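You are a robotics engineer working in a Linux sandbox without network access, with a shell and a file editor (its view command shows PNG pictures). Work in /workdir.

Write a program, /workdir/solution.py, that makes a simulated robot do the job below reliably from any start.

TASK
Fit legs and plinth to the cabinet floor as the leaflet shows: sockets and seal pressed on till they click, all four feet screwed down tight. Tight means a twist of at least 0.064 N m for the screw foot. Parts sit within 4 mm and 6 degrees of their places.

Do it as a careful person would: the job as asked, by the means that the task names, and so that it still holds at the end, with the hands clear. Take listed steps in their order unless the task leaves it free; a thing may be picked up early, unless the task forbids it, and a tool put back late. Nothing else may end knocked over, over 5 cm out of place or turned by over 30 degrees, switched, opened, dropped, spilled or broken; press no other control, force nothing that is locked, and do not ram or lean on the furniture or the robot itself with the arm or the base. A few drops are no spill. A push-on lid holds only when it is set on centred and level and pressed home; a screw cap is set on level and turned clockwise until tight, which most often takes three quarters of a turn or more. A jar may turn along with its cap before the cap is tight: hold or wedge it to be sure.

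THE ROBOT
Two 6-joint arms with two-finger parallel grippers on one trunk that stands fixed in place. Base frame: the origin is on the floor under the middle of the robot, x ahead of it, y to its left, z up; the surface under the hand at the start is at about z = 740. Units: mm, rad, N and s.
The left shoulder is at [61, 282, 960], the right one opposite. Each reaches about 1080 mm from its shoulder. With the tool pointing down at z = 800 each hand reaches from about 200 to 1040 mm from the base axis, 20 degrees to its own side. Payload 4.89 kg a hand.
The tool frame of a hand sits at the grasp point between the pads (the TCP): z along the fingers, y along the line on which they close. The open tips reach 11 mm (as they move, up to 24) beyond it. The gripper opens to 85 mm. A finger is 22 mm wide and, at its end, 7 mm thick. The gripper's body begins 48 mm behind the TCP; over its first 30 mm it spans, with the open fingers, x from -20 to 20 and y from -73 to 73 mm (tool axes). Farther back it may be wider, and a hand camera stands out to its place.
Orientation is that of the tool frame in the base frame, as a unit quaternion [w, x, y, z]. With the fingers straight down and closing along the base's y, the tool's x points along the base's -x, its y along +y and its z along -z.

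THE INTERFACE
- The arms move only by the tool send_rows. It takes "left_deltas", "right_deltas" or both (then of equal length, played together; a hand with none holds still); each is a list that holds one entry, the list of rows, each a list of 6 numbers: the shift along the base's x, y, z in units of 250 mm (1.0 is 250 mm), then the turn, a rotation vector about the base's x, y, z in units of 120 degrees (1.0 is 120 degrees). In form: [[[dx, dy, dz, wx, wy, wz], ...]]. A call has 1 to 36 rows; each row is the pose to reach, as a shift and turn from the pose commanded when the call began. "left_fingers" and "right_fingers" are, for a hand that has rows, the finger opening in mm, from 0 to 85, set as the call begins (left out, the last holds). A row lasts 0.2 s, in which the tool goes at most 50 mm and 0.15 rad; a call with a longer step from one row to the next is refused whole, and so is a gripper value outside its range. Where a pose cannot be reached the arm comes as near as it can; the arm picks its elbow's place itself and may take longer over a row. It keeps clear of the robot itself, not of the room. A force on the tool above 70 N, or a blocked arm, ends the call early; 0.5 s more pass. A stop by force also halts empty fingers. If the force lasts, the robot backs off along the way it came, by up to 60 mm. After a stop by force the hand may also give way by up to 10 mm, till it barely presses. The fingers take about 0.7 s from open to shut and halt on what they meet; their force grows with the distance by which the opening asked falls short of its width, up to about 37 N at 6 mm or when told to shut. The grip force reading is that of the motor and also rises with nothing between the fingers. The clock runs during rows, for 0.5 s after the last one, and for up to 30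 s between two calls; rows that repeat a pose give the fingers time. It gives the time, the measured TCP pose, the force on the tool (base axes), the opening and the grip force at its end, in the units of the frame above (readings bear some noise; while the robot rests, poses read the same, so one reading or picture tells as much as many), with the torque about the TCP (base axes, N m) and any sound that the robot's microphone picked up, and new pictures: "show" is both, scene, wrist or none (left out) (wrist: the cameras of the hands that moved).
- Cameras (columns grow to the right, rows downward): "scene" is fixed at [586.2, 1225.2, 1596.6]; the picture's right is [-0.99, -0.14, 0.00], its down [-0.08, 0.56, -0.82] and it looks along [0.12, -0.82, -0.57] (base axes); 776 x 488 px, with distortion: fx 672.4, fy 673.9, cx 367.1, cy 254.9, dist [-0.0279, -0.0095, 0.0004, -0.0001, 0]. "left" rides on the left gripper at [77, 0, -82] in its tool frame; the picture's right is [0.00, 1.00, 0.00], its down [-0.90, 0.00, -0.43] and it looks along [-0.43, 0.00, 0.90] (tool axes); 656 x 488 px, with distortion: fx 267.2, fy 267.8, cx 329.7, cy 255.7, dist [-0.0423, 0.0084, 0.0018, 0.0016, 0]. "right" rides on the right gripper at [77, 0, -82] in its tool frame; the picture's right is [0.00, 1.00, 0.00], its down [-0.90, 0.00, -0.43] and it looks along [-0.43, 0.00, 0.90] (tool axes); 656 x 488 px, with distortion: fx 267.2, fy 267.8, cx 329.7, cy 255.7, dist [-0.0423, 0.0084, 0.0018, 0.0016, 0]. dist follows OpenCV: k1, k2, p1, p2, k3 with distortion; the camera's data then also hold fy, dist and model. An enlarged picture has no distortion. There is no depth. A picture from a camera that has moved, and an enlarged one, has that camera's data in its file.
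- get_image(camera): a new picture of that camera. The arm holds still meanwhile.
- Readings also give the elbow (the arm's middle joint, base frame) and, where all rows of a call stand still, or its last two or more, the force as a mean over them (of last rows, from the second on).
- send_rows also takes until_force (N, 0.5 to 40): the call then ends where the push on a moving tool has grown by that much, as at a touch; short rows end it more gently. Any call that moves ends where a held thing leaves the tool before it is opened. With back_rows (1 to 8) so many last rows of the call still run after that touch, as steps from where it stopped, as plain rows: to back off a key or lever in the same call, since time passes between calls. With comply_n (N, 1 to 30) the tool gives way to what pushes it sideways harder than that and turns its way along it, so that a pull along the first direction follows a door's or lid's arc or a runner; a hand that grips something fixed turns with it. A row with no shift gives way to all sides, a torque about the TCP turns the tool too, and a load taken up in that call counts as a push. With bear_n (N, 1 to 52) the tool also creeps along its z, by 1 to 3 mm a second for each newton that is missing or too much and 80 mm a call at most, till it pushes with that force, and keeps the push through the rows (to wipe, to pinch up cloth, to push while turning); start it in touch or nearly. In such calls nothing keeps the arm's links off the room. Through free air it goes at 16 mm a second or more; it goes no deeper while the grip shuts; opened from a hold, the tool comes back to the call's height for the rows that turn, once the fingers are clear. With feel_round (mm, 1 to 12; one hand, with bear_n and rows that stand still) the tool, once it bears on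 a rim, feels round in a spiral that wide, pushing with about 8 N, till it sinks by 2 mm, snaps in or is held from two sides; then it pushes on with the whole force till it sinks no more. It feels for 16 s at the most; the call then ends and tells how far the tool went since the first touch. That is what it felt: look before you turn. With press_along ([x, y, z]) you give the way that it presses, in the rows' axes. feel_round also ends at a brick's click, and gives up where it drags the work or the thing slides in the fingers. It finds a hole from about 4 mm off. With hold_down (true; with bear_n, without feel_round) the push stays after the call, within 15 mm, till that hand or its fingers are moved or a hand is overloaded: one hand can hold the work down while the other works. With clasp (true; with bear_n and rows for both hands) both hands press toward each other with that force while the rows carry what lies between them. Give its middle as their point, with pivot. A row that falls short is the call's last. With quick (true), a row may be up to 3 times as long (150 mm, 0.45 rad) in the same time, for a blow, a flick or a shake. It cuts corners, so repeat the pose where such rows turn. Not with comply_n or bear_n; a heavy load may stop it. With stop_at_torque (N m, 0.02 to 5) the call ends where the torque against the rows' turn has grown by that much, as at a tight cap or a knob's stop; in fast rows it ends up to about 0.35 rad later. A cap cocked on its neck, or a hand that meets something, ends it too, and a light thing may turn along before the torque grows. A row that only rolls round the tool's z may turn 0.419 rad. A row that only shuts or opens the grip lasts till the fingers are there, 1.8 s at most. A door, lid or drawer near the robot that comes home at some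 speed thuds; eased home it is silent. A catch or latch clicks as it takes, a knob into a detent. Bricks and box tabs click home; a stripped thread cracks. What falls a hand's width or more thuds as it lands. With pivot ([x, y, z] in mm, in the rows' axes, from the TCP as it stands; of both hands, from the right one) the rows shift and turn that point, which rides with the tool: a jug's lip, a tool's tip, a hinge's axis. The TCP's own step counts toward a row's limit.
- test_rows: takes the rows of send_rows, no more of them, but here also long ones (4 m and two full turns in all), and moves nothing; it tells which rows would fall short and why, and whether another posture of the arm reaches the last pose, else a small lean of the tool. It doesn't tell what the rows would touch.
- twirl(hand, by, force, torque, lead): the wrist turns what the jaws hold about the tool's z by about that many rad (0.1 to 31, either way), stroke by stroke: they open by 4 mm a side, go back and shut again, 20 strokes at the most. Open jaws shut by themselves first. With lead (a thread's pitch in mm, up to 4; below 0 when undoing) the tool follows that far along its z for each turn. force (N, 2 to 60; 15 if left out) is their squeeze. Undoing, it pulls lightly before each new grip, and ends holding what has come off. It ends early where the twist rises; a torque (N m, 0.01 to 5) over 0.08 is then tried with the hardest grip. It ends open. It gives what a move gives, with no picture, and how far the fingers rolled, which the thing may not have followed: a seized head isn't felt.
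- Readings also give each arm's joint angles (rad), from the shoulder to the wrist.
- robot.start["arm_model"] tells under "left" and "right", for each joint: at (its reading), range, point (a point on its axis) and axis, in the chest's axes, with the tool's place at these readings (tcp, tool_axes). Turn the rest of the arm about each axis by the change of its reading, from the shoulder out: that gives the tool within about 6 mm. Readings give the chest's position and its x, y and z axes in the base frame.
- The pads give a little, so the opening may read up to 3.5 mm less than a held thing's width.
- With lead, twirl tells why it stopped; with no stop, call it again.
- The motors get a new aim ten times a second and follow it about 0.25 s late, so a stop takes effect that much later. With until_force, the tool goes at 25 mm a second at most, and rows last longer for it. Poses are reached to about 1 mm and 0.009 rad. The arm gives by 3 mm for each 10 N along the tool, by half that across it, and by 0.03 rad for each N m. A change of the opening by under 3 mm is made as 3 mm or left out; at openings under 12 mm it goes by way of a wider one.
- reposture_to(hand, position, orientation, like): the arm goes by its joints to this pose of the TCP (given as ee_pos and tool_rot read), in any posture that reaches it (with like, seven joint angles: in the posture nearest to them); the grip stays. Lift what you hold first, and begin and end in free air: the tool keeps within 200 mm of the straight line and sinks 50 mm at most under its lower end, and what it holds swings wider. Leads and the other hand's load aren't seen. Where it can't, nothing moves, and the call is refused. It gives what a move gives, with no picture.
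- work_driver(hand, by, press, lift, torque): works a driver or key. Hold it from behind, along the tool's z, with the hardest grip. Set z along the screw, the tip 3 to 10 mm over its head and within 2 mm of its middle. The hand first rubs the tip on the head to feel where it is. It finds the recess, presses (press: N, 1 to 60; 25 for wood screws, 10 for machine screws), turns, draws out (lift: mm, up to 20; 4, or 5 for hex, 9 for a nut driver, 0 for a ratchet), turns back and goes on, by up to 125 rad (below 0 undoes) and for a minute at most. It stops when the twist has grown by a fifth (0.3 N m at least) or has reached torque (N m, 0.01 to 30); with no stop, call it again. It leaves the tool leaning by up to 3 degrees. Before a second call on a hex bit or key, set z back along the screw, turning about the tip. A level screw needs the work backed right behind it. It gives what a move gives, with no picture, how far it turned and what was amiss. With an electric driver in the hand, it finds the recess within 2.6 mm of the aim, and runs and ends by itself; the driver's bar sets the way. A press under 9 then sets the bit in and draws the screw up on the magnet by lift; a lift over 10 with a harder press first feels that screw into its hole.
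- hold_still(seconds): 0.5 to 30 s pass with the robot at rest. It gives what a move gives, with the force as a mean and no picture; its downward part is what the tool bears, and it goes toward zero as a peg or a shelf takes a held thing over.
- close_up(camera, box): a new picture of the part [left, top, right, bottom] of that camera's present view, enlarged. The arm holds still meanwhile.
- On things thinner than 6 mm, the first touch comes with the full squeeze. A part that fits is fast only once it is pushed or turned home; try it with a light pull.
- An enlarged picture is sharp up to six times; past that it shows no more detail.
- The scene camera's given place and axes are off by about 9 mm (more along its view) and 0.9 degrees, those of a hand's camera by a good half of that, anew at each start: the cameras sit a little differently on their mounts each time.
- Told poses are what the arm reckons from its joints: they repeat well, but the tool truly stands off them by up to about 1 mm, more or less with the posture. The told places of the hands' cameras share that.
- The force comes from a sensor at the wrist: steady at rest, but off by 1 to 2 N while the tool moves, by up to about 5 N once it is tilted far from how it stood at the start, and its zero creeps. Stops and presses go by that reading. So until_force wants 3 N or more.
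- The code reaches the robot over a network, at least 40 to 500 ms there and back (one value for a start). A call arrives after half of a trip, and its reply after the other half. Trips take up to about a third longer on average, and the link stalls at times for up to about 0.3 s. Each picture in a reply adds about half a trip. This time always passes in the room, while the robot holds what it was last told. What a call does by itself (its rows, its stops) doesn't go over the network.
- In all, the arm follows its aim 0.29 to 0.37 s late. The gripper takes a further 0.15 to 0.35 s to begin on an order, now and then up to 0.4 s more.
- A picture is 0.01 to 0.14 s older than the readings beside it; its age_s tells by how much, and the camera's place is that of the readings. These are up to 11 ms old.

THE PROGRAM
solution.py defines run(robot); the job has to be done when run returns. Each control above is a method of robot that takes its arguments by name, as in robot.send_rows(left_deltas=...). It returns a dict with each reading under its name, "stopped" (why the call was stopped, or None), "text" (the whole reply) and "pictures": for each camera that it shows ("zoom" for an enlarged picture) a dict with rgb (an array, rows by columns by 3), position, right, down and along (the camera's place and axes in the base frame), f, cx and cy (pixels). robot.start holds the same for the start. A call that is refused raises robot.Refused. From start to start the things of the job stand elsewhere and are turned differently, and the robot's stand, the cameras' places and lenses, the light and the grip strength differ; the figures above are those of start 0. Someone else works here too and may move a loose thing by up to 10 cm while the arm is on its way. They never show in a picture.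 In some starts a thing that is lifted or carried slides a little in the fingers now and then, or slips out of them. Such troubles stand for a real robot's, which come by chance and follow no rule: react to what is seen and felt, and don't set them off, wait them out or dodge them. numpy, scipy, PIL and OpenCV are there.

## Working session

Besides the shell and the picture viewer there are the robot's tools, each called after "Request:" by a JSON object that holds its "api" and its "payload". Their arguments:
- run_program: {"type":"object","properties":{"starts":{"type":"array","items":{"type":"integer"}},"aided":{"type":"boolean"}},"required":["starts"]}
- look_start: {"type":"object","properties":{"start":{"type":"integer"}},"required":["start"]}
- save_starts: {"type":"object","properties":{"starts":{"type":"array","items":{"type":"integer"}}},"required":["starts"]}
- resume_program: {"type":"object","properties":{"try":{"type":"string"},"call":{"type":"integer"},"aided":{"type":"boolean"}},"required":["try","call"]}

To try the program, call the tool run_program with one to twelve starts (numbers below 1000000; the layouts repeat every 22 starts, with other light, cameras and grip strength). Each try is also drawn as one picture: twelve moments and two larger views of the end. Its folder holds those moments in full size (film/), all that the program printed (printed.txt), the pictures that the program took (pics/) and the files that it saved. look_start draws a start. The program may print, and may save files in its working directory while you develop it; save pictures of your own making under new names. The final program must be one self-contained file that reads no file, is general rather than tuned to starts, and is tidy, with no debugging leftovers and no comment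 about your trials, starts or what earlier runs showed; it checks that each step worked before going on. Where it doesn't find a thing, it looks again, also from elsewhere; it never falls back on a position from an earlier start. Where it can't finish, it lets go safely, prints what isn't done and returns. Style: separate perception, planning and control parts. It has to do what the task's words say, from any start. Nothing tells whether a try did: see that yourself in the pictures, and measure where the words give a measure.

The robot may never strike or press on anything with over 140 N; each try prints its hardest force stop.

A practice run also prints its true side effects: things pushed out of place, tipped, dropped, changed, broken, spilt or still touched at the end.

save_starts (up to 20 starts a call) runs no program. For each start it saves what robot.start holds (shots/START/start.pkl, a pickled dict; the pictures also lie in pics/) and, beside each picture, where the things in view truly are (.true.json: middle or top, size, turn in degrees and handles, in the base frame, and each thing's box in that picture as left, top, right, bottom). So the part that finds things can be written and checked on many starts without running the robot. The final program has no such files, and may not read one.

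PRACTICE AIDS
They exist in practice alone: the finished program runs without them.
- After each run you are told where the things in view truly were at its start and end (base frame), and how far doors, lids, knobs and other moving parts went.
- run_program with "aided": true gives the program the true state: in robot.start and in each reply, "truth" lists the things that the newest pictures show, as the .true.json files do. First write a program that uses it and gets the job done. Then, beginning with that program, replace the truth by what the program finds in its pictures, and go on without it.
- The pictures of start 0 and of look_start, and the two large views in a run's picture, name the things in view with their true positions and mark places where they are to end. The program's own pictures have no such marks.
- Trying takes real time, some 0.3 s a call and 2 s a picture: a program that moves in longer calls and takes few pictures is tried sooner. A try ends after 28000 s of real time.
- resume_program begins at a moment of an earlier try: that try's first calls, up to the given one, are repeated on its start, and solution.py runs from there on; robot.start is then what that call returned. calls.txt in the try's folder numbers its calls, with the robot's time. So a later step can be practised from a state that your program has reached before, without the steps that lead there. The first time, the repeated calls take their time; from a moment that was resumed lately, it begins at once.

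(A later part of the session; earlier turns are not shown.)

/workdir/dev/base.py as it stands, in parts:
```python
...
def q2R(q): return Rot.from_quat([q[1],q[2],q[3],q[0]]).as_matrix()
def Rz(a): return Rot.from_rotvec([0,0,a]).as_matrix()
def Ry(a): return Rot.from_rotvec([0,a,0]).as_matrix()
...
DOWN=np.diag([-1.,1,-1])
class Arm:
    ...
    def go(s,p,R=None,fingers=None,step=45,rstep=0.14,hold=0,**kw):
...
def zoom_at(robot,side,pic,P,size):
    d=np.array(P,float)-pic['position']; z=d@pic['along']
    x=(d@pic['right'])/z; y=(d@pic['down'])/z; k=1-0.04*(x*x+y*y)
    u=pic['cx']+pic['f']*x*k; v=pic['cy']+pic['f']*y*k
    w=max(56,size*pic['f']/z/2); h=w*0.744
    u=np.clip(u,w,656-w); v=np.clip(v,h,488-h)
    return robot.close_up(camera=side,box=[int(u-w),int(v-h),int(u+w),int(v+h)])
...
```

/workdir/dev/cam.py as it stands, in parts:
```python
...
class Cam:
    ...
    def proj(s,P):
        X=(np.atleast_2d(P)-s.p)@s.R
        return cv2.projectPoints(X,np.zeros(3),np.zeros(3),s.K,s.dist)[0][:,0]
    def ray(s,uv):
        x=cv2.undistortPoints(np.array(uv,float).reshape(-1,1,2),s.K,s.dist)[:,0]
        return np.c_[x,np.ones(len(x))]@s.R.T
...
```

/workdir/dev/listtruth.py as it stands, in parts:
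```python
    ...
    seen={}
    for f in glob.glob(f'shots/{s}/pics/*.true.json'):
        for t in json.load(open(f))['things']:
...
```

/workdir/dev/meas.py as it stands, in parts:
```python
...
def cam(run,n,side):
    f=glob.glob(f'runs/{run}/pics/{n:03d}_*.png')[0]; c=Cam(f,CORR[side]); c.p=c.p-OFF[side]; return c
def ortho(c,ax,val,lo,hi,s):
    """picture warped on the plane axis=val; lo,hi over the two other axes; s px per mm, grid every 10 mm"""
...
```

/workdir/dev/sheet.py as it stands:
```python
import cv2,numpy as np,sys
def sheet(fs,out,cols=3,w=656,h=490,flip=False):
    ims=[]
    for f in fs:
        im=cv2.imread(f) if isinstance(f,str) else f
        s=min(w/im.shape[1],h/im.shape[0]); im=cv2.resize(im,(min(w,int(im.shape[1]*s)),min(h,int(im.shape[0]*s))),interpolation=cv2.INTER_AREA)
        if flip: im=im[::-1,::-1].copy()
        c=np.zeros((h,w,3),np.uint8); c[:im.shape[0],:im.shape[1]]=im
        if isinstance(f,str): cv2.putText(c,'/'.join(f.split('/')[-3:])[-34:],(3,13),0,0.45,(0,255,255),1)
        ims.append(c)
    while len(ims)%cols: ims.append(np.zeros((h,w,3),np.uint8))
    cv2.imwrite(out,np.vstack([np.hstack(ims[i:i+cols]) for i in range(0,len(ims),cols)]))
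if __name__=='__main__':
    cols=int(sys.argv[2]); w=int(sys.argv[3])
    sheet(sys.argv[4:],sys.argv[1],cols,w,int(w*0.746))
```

View /workdir/pics/a.png

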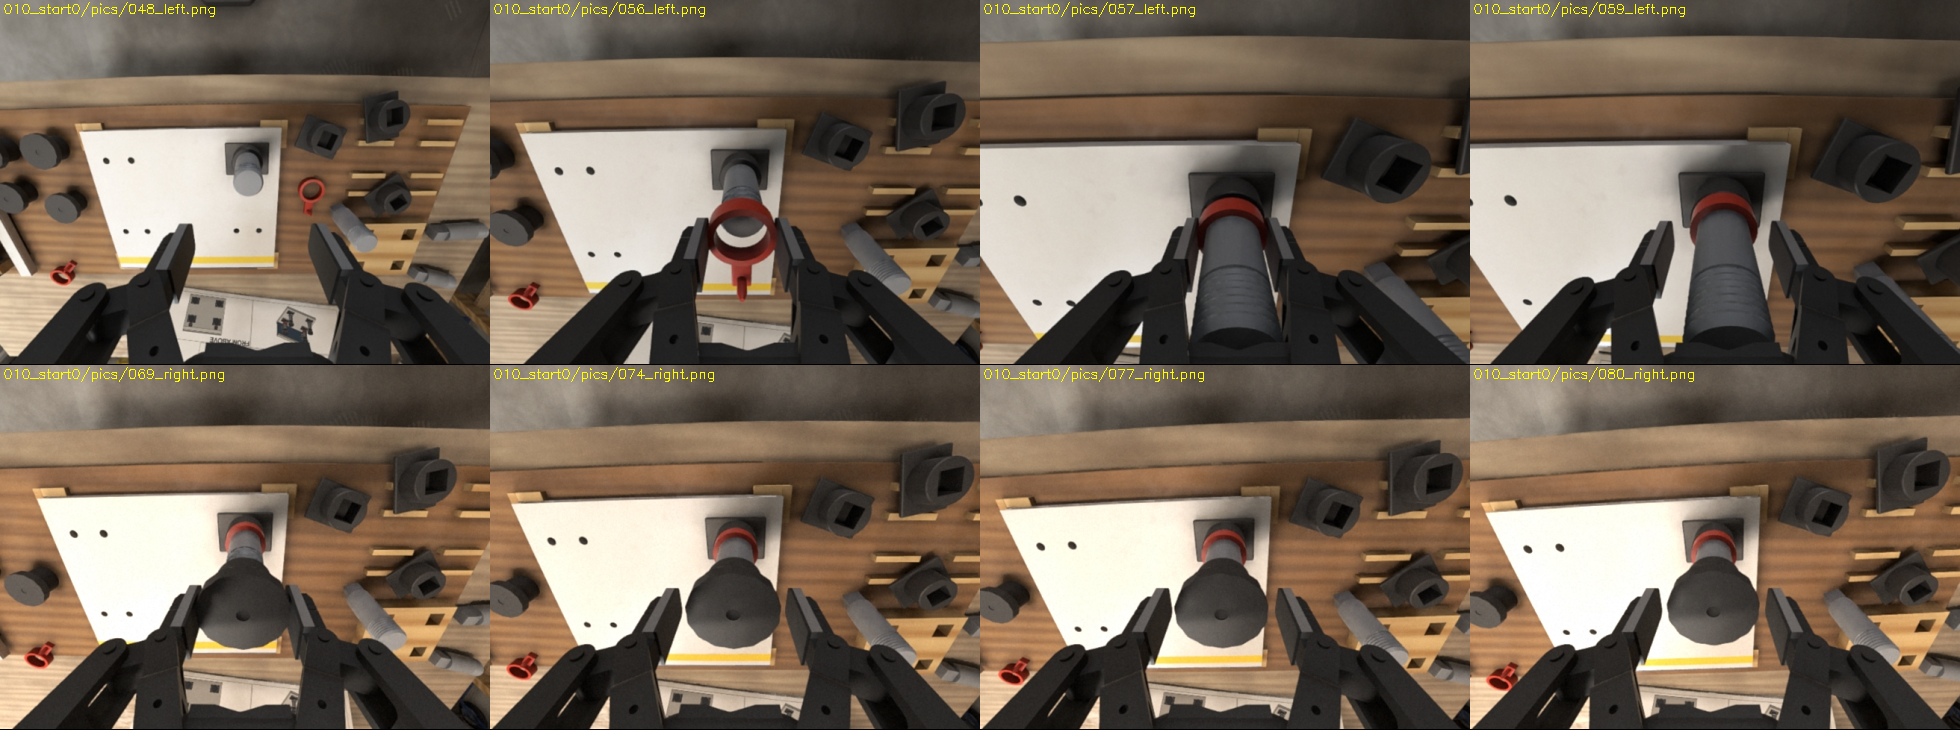

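```bash
cd /workdir; cat dev/base.py > solution.py; cat >> solution.py <<'E'
def run(robot):
    L=Arm(robot,'left'); Rr=Arm(robot,'right')
    for y in (350,0): L.go([800,y,1020],Ry(-0.3)@DOWN,show='wrist',hold=2)
    L.go([700,300,1020],DOWN)
    for y in (-420,-150): Rr.go([780,y,1020],Ry(-0.1)@DOWN,show='wrist',hold=2)
    Rr.go([700,-180,980],DOWN)
    L.go([700,120,1130],Rz(-np.pi/2)@Ry(-1.1)@DOWN)
    for R,w in ((DOWN,85),(Rz(np.pi/2)@DOWN,85),(Rz(np.pi/2)@DOWN,50),(Rz(np.pi/2)@DOWN,16)):
        Rr.go([700,-180,980],R,fingers=w,hold=4); pic=robot.get_image(camera='left')['pictures']['left']
        zoom_at(robot,'left',pic,[700,-180,1070],380)
E
```

```text
(no output)
```

Request:
{"api": "run_program", "payload": {"starts": [0], "aided": true}}

```text
start 0: the program ran to its end; ended at 32 s after 19 calls; force stops 0; side effects: none; picture: runs/011_start0/film.png
truly, at the start (base frame, mm): leg tube middle [856.0, 477.0, 756.0], turned -177.0 degrees; leg tube middle [974.0, 470.0, 756.0], turned 163.0 degrees; leg tube middle [807.0, 232.0, 802.0], turned -71.0 degrees; leg tube middle [929.0, 188.0, 802.0], turned -38.0 degrees; plinth clip middle [778.0, 178.0, 764.0], turned -90.0 degrees; plinth clip middle [948.0, -314.0, 764.0], turned 45.0 degrees; plinth board middle [795.0, -434.0, 813.0], turned 180.0 degrees; leg socket middle [670.0, 370.0, 774.0], turned -90.0 degrees; screw foot middle [690.0, -238.0, 769.0], turned -90.0 degrees; leg socket middle [648.0, 267.0, 774.0], turned -167.0 degrees; screw foot middle [690.0, -324.0, 769.0], turned -90.0 degrees; leg socket middle [773.0, 308.0, 774.0], turned 131.0 degrees; screw foot middle [785.0, -238.0, 769.0], turned -90.0 degrees; leg socket middle [678.0, 181.0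, 772.0], turned 71.0 degrees; screw foot middle [765.0, -324.0, 769.0], turned 165.0 degrees; plinth seal middle [795.0, -385.0, 766.0], turned 0.0 degrees
truly, at the end (base frame, mm): leg tube middle [856.0, 477.0, 756.0], turned -177.0 degrees; leg tube middle [974.0, 470.0, 756.0], turned 163.0 degrees; leg tube middle [807.0, 232.0, 802.0], turned -71.0 degrees; leg tube middle [929.0, 188.0, 802.0], turned -38.0 degrees; plinth clip middle [778.0, 178.0, 764.0], turned -90.0 degrees; plinth clip middle [948.0, -314.0, 764.0], turned 45.0 degrees; plinth board middle [795.0, -434.0, 813.0], turned 180.0 degrees; leg socket middle [670.0, 370.0, 774.0], turned -90.0 degrees; screw foot middle [690.0, -238.0, 769.0], turned -90.0 degrees; leg socket middle [648.0, 267.0, 774.0], turned -167.0 degrees; screw foot middle [690.0, -324.0, 769.0], turned -90.0 degrees; leg socket middle [773.0, 308.0, 774.0], turned 131.0 degrees; screw foot middle [785.0, -238.0, 769.0], turned -90.0 degrees; leg socket middle [678.0, 181.0, 772.0], turned 71.0 degrees; screw foot middle [765.0, -324.0, 769.0], turned 165.0 degrees; plinth seal middle [795.0, -385.0, 766.0], turned 0.0 degrees
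```

```bash
cd /workdir; cat runs/011_start0/printed.txt; ls runs/011_start0/pics/*.png | xargs -n1 basename | tr '\n' ' '; python3 - <<'E'
import sys; sys.path.insert(0,'dev')
from meas import *
from sheet import sheet
import os
A='011_start0'
fs=sorted(glob.glob(f'runs/{A}/pics/*.png'))[3:]
z=[int(os.path.basename(f)[:3]) for f in fs if 'zoom' in f]
ims=[ortho(cam(A,n,'left'),1,-180,(580,945),(800,1200),2.6)[::-1] for n in z]
sheet(ims,'pics/a.png',4,490,570)
sheet(fs[:4],'pics/b.png',4,490,365)
cv2.imwrite('pics/a.png',np.vstack([cv2.imread('pics/a.png'),cv2.imread('pics/b.png')]))
E
```

```text
000_left.png 000_right.png 000_scene.png 001_left.png 002_left.png 005_right.png 006_right.png 012_left.png 013_zoom.png 015_left.png 017_zoom.png 019_left.png 020_zoom.png 023_left.png 024_zoom.png 
```

View /workdir/pics/a.png

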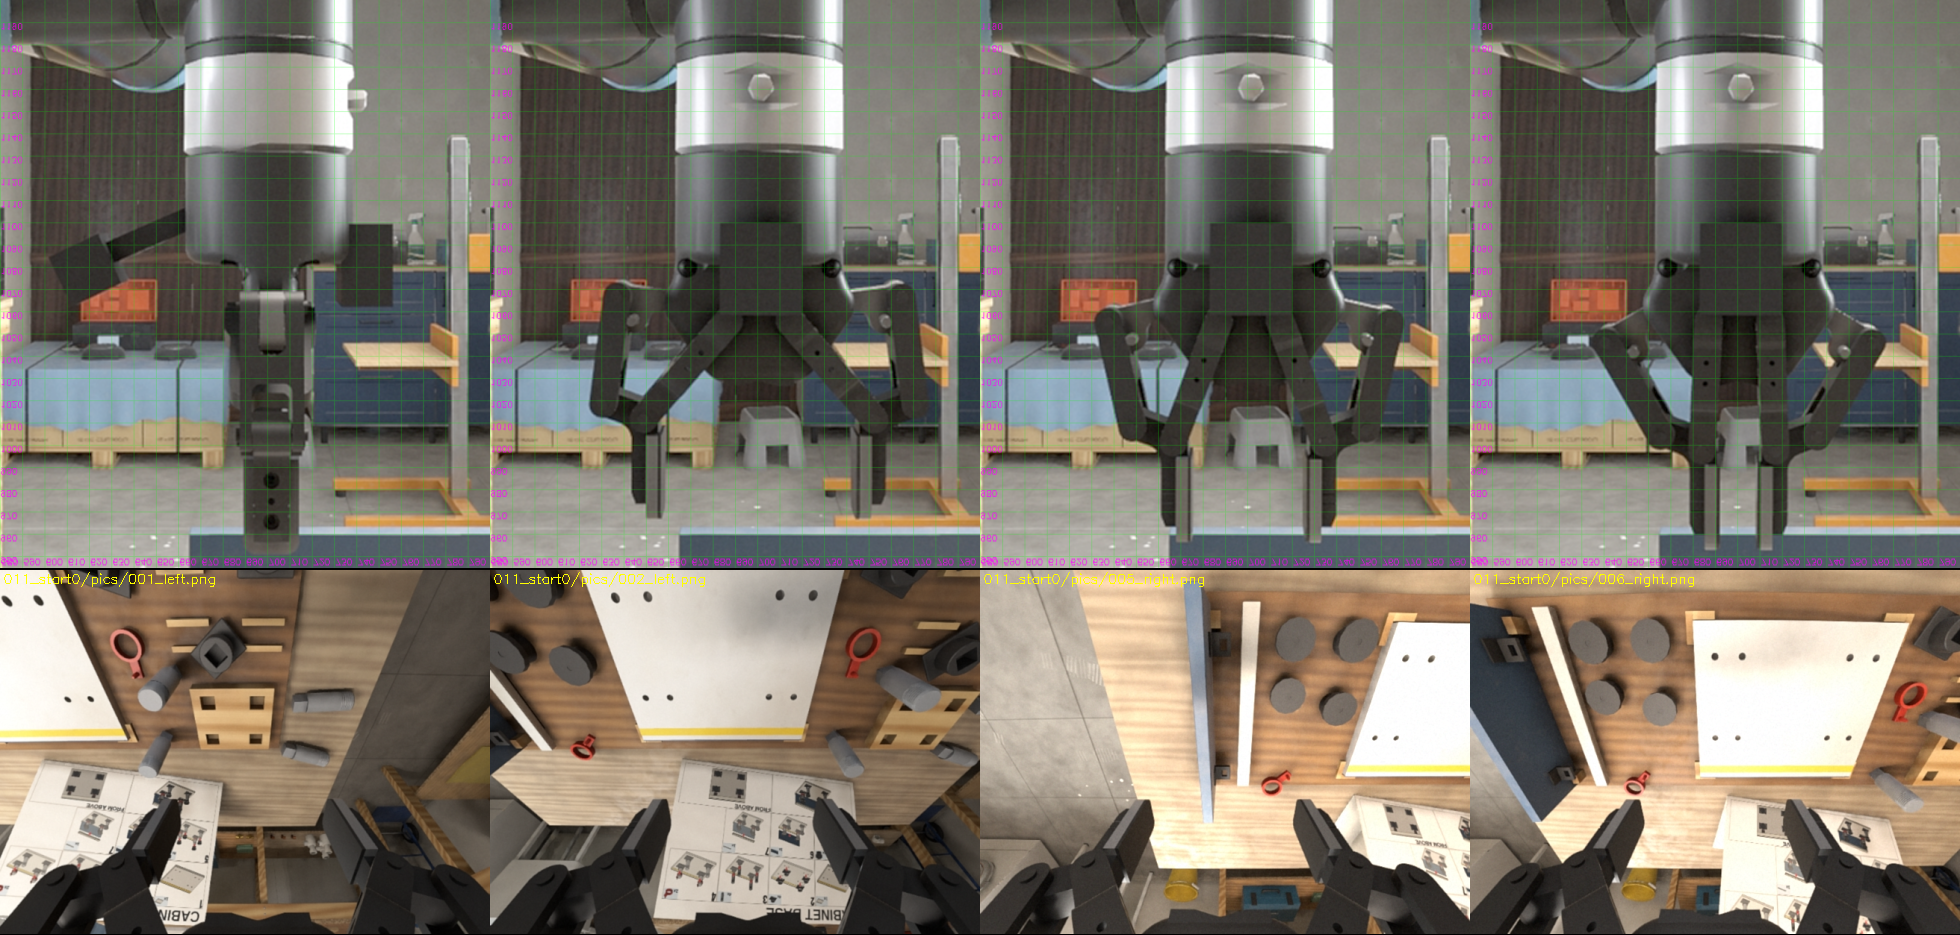

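```bash
cd /workdir; python3 - <<'E'
import sys; sys.path.insert(0,'dev')
from meas import *
from sheet import sheet
import pickle
c=cam('006_start0',9,'left'); print(c.hit([(192,146),(492,197)],741))
c=cam('004_start0',1,'left'); print(c.hit([(206,177),(499,225)],741))
sc=Cam('start0/pics/000_scene.png'); print(sc.hit([(278,224),(178,330)],741))
B=c.hit([(206,177),(499,225)],741); e=(B[1]-B[0]); print(np.linalg.norm(e)); e/=np.linalg.norm(e)
for uv,b in (((207,114),B[0]),((90,203),B[1])):
    r=sc.ray(uv)[0]; t=((b-sc.p)@e)/(r@e); print(sc.p+t*r)
def hit(c,uv,b):
    r=c.ray(uv)[0]; t=((b-c.p)@e)/(r@e); return c.p+t*r
ims=[ortho(cam('011_start0',1,'left'),2,740,(560,100),(1360,640),1.2),ortho(cam('011_start0',5,'right'),2,740,(560,-640),(1360,-100),1.2),
 ortho(cam('009_start0',18,'left'),2,764,(560,100),(960,440),2.45), ortho(cam('011_start0',5,'right'),2,752,(580,-500),(980,-160),2.45)]
sheet(ims,'pics/a.png',2,980,700)
E
```

```text
[[ 998.68 -122.49  741.  ]
 [1075.78  293.41  741.  ]]
[[1257.38 -340.49  741.  ]
 [ 466.53 -195.32  741.  ]]
[[ 990.01 -102.26  741.  ]
 [1086.15  300.73  741.  ]]
804.05611725951
[1248.07 -391.17  886.65]
[ 696.72 1058.73 1491.81]
```

View /workdir/pics/a.png

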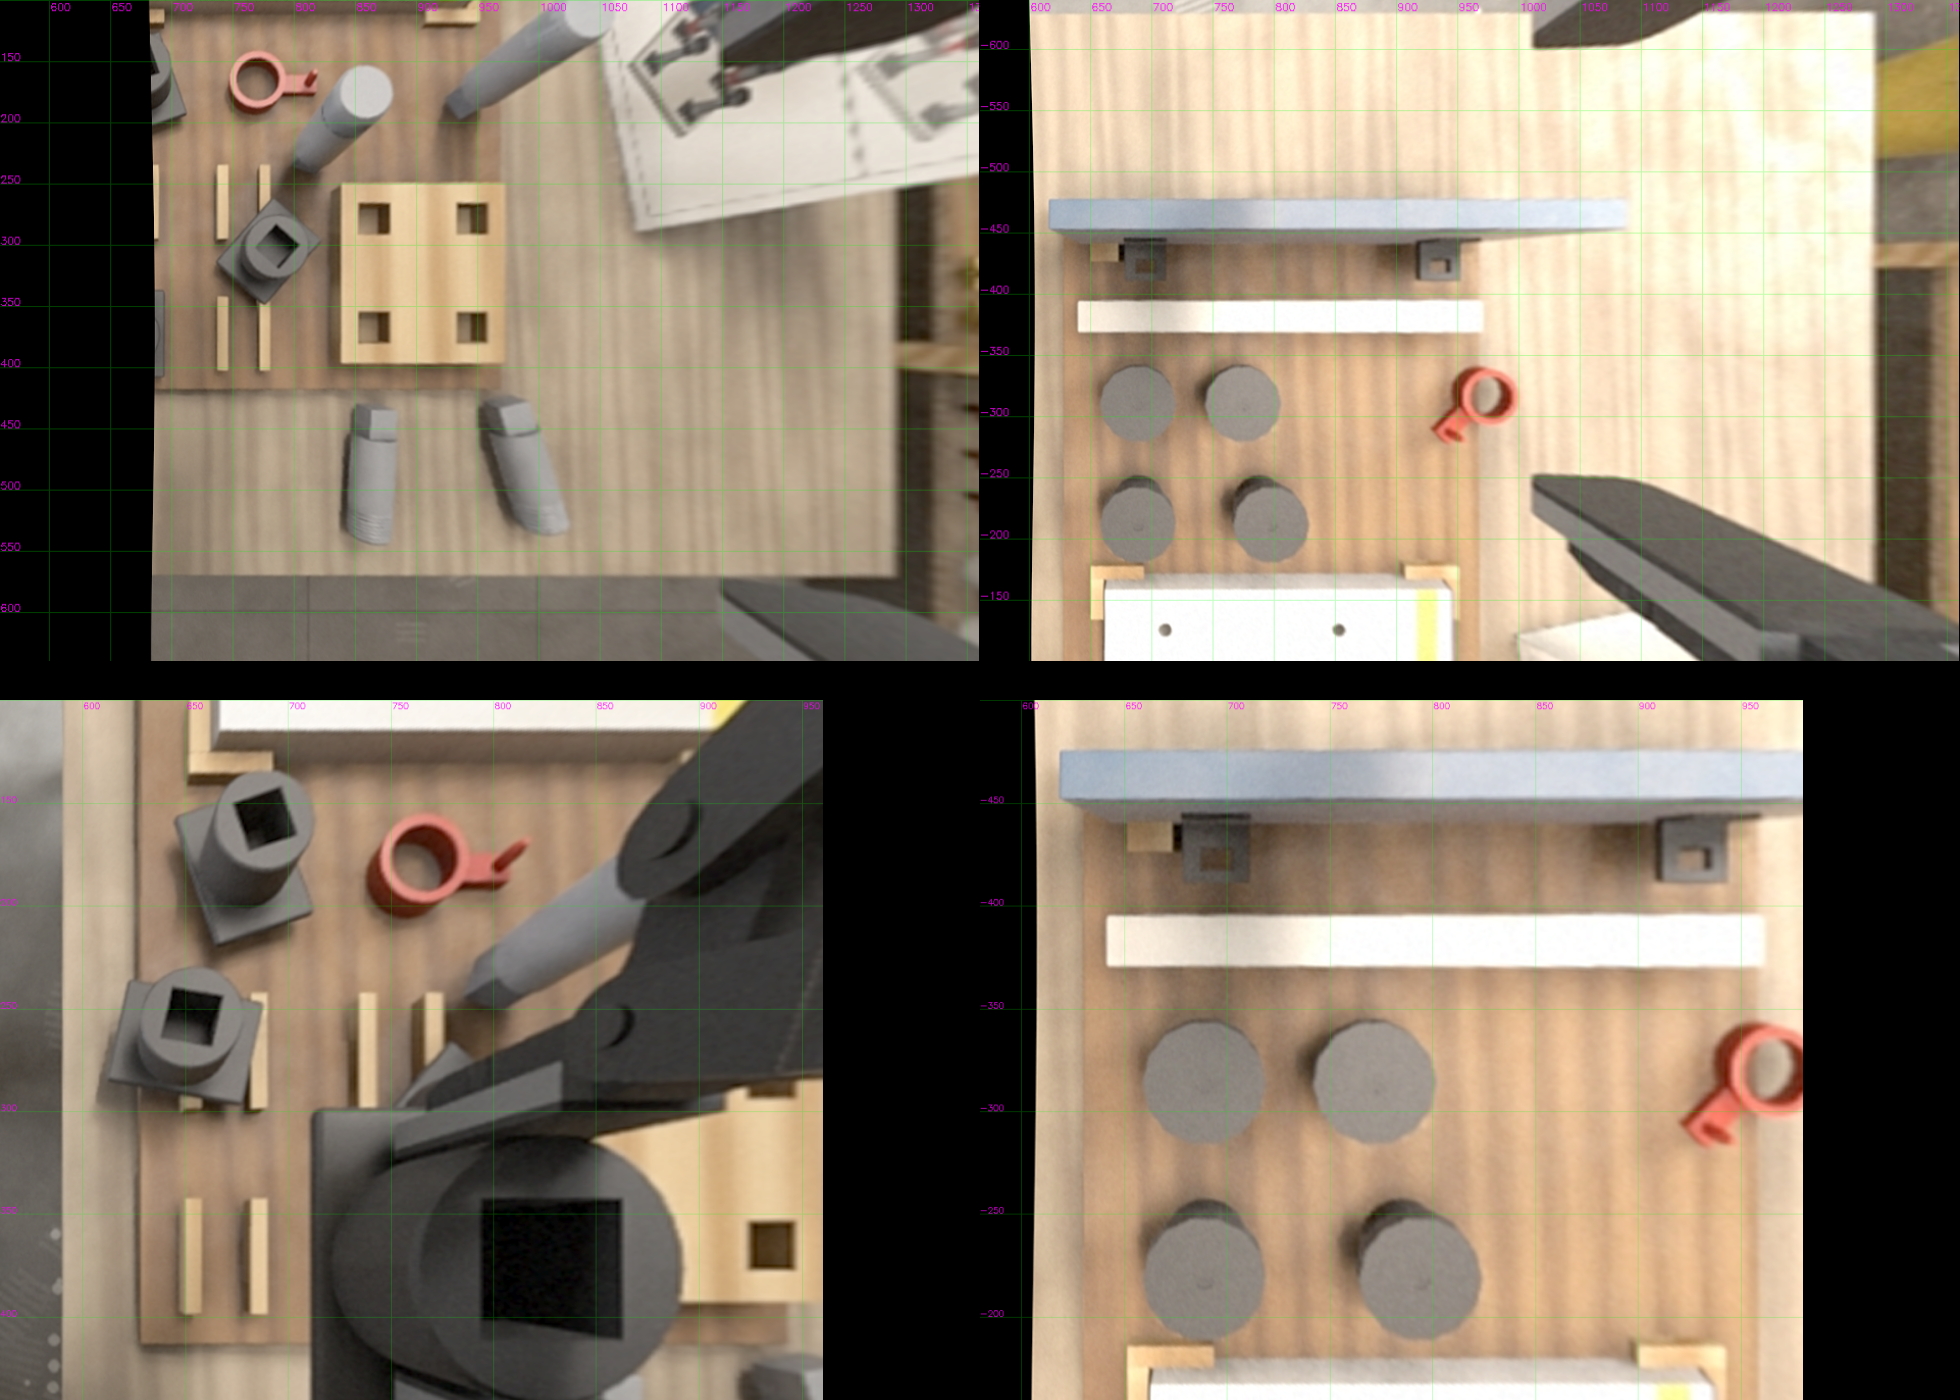

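```bash
cd /workdir; python3 - <<'E'
import sys; sys.path.insert(0,'dev')
from meas import *
from sheet import sheet
import pickle
sc=Cam('start0/pics/000_scene.png'); B=np.array([[999,-122,741.],[1078,290,741]]); e=B[1]-B[0]; e/=np.linalg.norm(e)
off=np.array([278,224])-sc.proj(B[0])[0]; print(off,np.array([178,330])-sc.proj(B[1])[0])
c=cam('006_start0',9,'left')
T=[]
for uv,b in (((207,114),B[0]),((90,203),B[1])):
    r=sc.ray(np.array(uv)-[0,2])[0]; t=((b-sc.p)@e)/(r@e); T.append(sc.p+t*r); print(T[-1],np.linalg.norm(T[-1]-b))
ims=[]
for s in range(1,22,1):
    seal=[t for f in glob.glob(f'shots/{s}/pics/*.true.json') for t in json.load(open(f))['things'] if 'seal' in t['name']][0]['centre']
    o=np.array([seal[0]-795,seal[1]+385,0]); c=Cam(f'shots/{s}/pics/000_scene.png')
    im=pickle.load(open(f'shots/{s}/start.pkl','rb'))['pictures']['scene']['rgb'][:,:,::-1].copy()
    for P in ([B[0],B[1],T[1],T[0]],[[590,-630,740],[1290,-630,740],[1290,570,740],[590,570,740]],[[665,-180,770],[925,-180,770],[925,120,770],[665,120,770]]):
        cv2.polylines(im,[c.proj(np.array(P)+o).astype(np.int32)],True,(0,255,0),2)
    cv2.putText(im,str(s),(10,40),0,1.3,(0,255,255),2); ims.append(im)
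sheet(ims[:20],'pics/a.png',5,390,246)
E
```

```text
[1.59 4.55] [-6.02  3.21]
[1148.96 -150.75  997.12] 298.1791461131546
[1224.72  261.87  994.41] 294.1687437157438
```

View /workdir/pics/a.png

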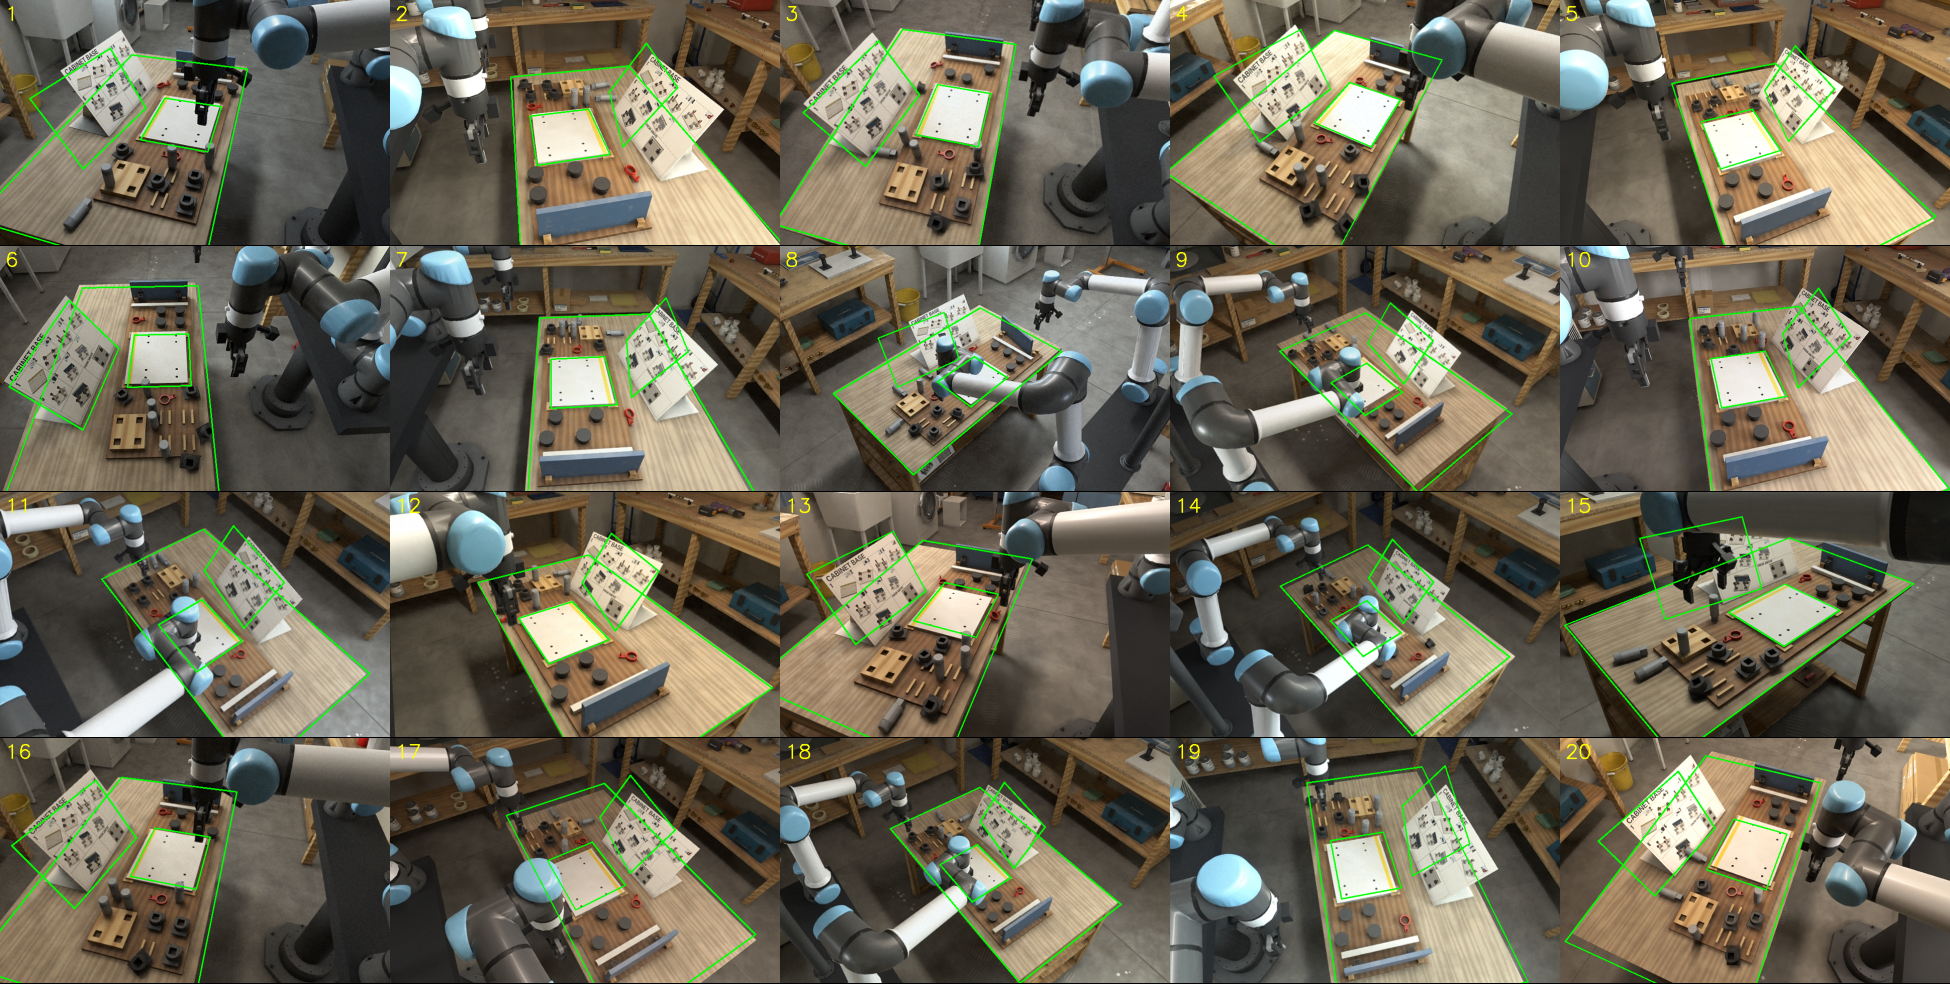

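```bash
cd /workdir; python3 - <<'E'
import sys,pickle; sys.path.insert(0,'dev')
from cam import *
from base import q2R
for s in (0,1,2,3,22,23):
    st=pickle.load(open(f'shots/{s}/start.pkl','rb'))
    for side in ('left','right'):
        p=st['pictures'][side]; R=q2R(st[side+'_tool_rot'])
        m=st['arm_model'][side]
        print(s,side,R.T@(p['position']-st[side+'_ee_pos']),(R.T@p['along']).round(4)*100,p['f'],p['cx'],p['cy'],p['rgb'].shape,np.array(m['tcp'])+st['chest position']-st[side+'_ee_pos'])
for n,tcp in ((18,[670.0,369.5,930.3]),(22,[710.0,70.1,814.8]),(29,[710.3,69.5,798.3]),(32,[710.4,69.5,939.0]),(41,[710.6,69.5,880.5]),(44,[709.3,69.9,855.0]),(47,[709.2,70.6,985.0])):
    c=Cam(f'runs/009_start0/pics/{n:03d}_left.png'); print(c.R0.T@(np.array(tcp)-c.p0))
E
```

```text
0 left [ 76.74  -0.4  -80.65] [-42.95   0.04  90.32] 267.2 329.7 255.7 (488, 656, 3) [-0.1  0.3  0. ]
0 right [ 76.04  -0.72 -81.25] [-42.97   0.12  90.31] 267.2 329.7 255.7 (488, 656, 3) [ 0.3  0.1 -0.1]
1 left [ 76.4   0.5 -80.8] [-42.81   0.05  90.38] 267.2 329.7 255.7 (488, 656, 3) [-0.3  0.5  0.1]
1 right [ 76.76   0.85 -81.45] [-42.94   0.12  90.31] 267.2 329.7 255.7 (488, 656, 3) [0.2 0.5 0. ]
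2 left [ 77.86  -0.2  -80.74] [-43.07  -0.01  90.25] 267.2 329.7 255.7 (488, 656, 3) [-0.5  0.4  0.3]
2 right [ 77.46  -0.6  -81.45] [-43.05  -0.06  90.25] 267.2 329.7 255.7 (488, 656, 3) [-0.2  0.4  0.1]
3 left [ 77.5   0.1 -80.4] [-43.01  -0.02  90.28] 267.2 329.7 255.7 (488, 656, 3) [ 0.1  0.2 -0.1]
3 right [ 77.7   -0.76 -81.6 ] [-43.11   0.03  90.23] 267.2 329.7 255.7 (488, 656, 3) [ 0.   0.2 -0.1]
22 left [ 77.9    0.24 -80.4 ] [-43.09   0.09  90.24] 267.2 329.7 255.7 (488, 656, 3) [-0.2  0.4  0. ]
22 right [ 77.4   -0.35 -81.3 ] [-43.15   0.08  90.21] 267.2 329.7 255.7 (488, 656, 3) [0.1 0.4 0.1]
23 left [ 76.8  -0.9 -80.6] [-43.     0.    90.28] 267.2 329.7 255.7 (488, 656, 3) [-0.3 -0.2  0. ]
23 right [ 76.    -0.55 -81.4 ] [-42.97   0.06  90.3 ] 267.2 329.7 255.7 (488, 656, 3) [ 0.2 -0.1 -0.1]
[  0.34  34.9  106.02]
[  0.94  34.82 105.67]
[  0.33  35.16 105.91]
[  0.67  35.08 105.95]
[  0.64  34.95 106.  ]
[  0.6   34.69 106.  ]
[  0.72  34.8  105.94]
```

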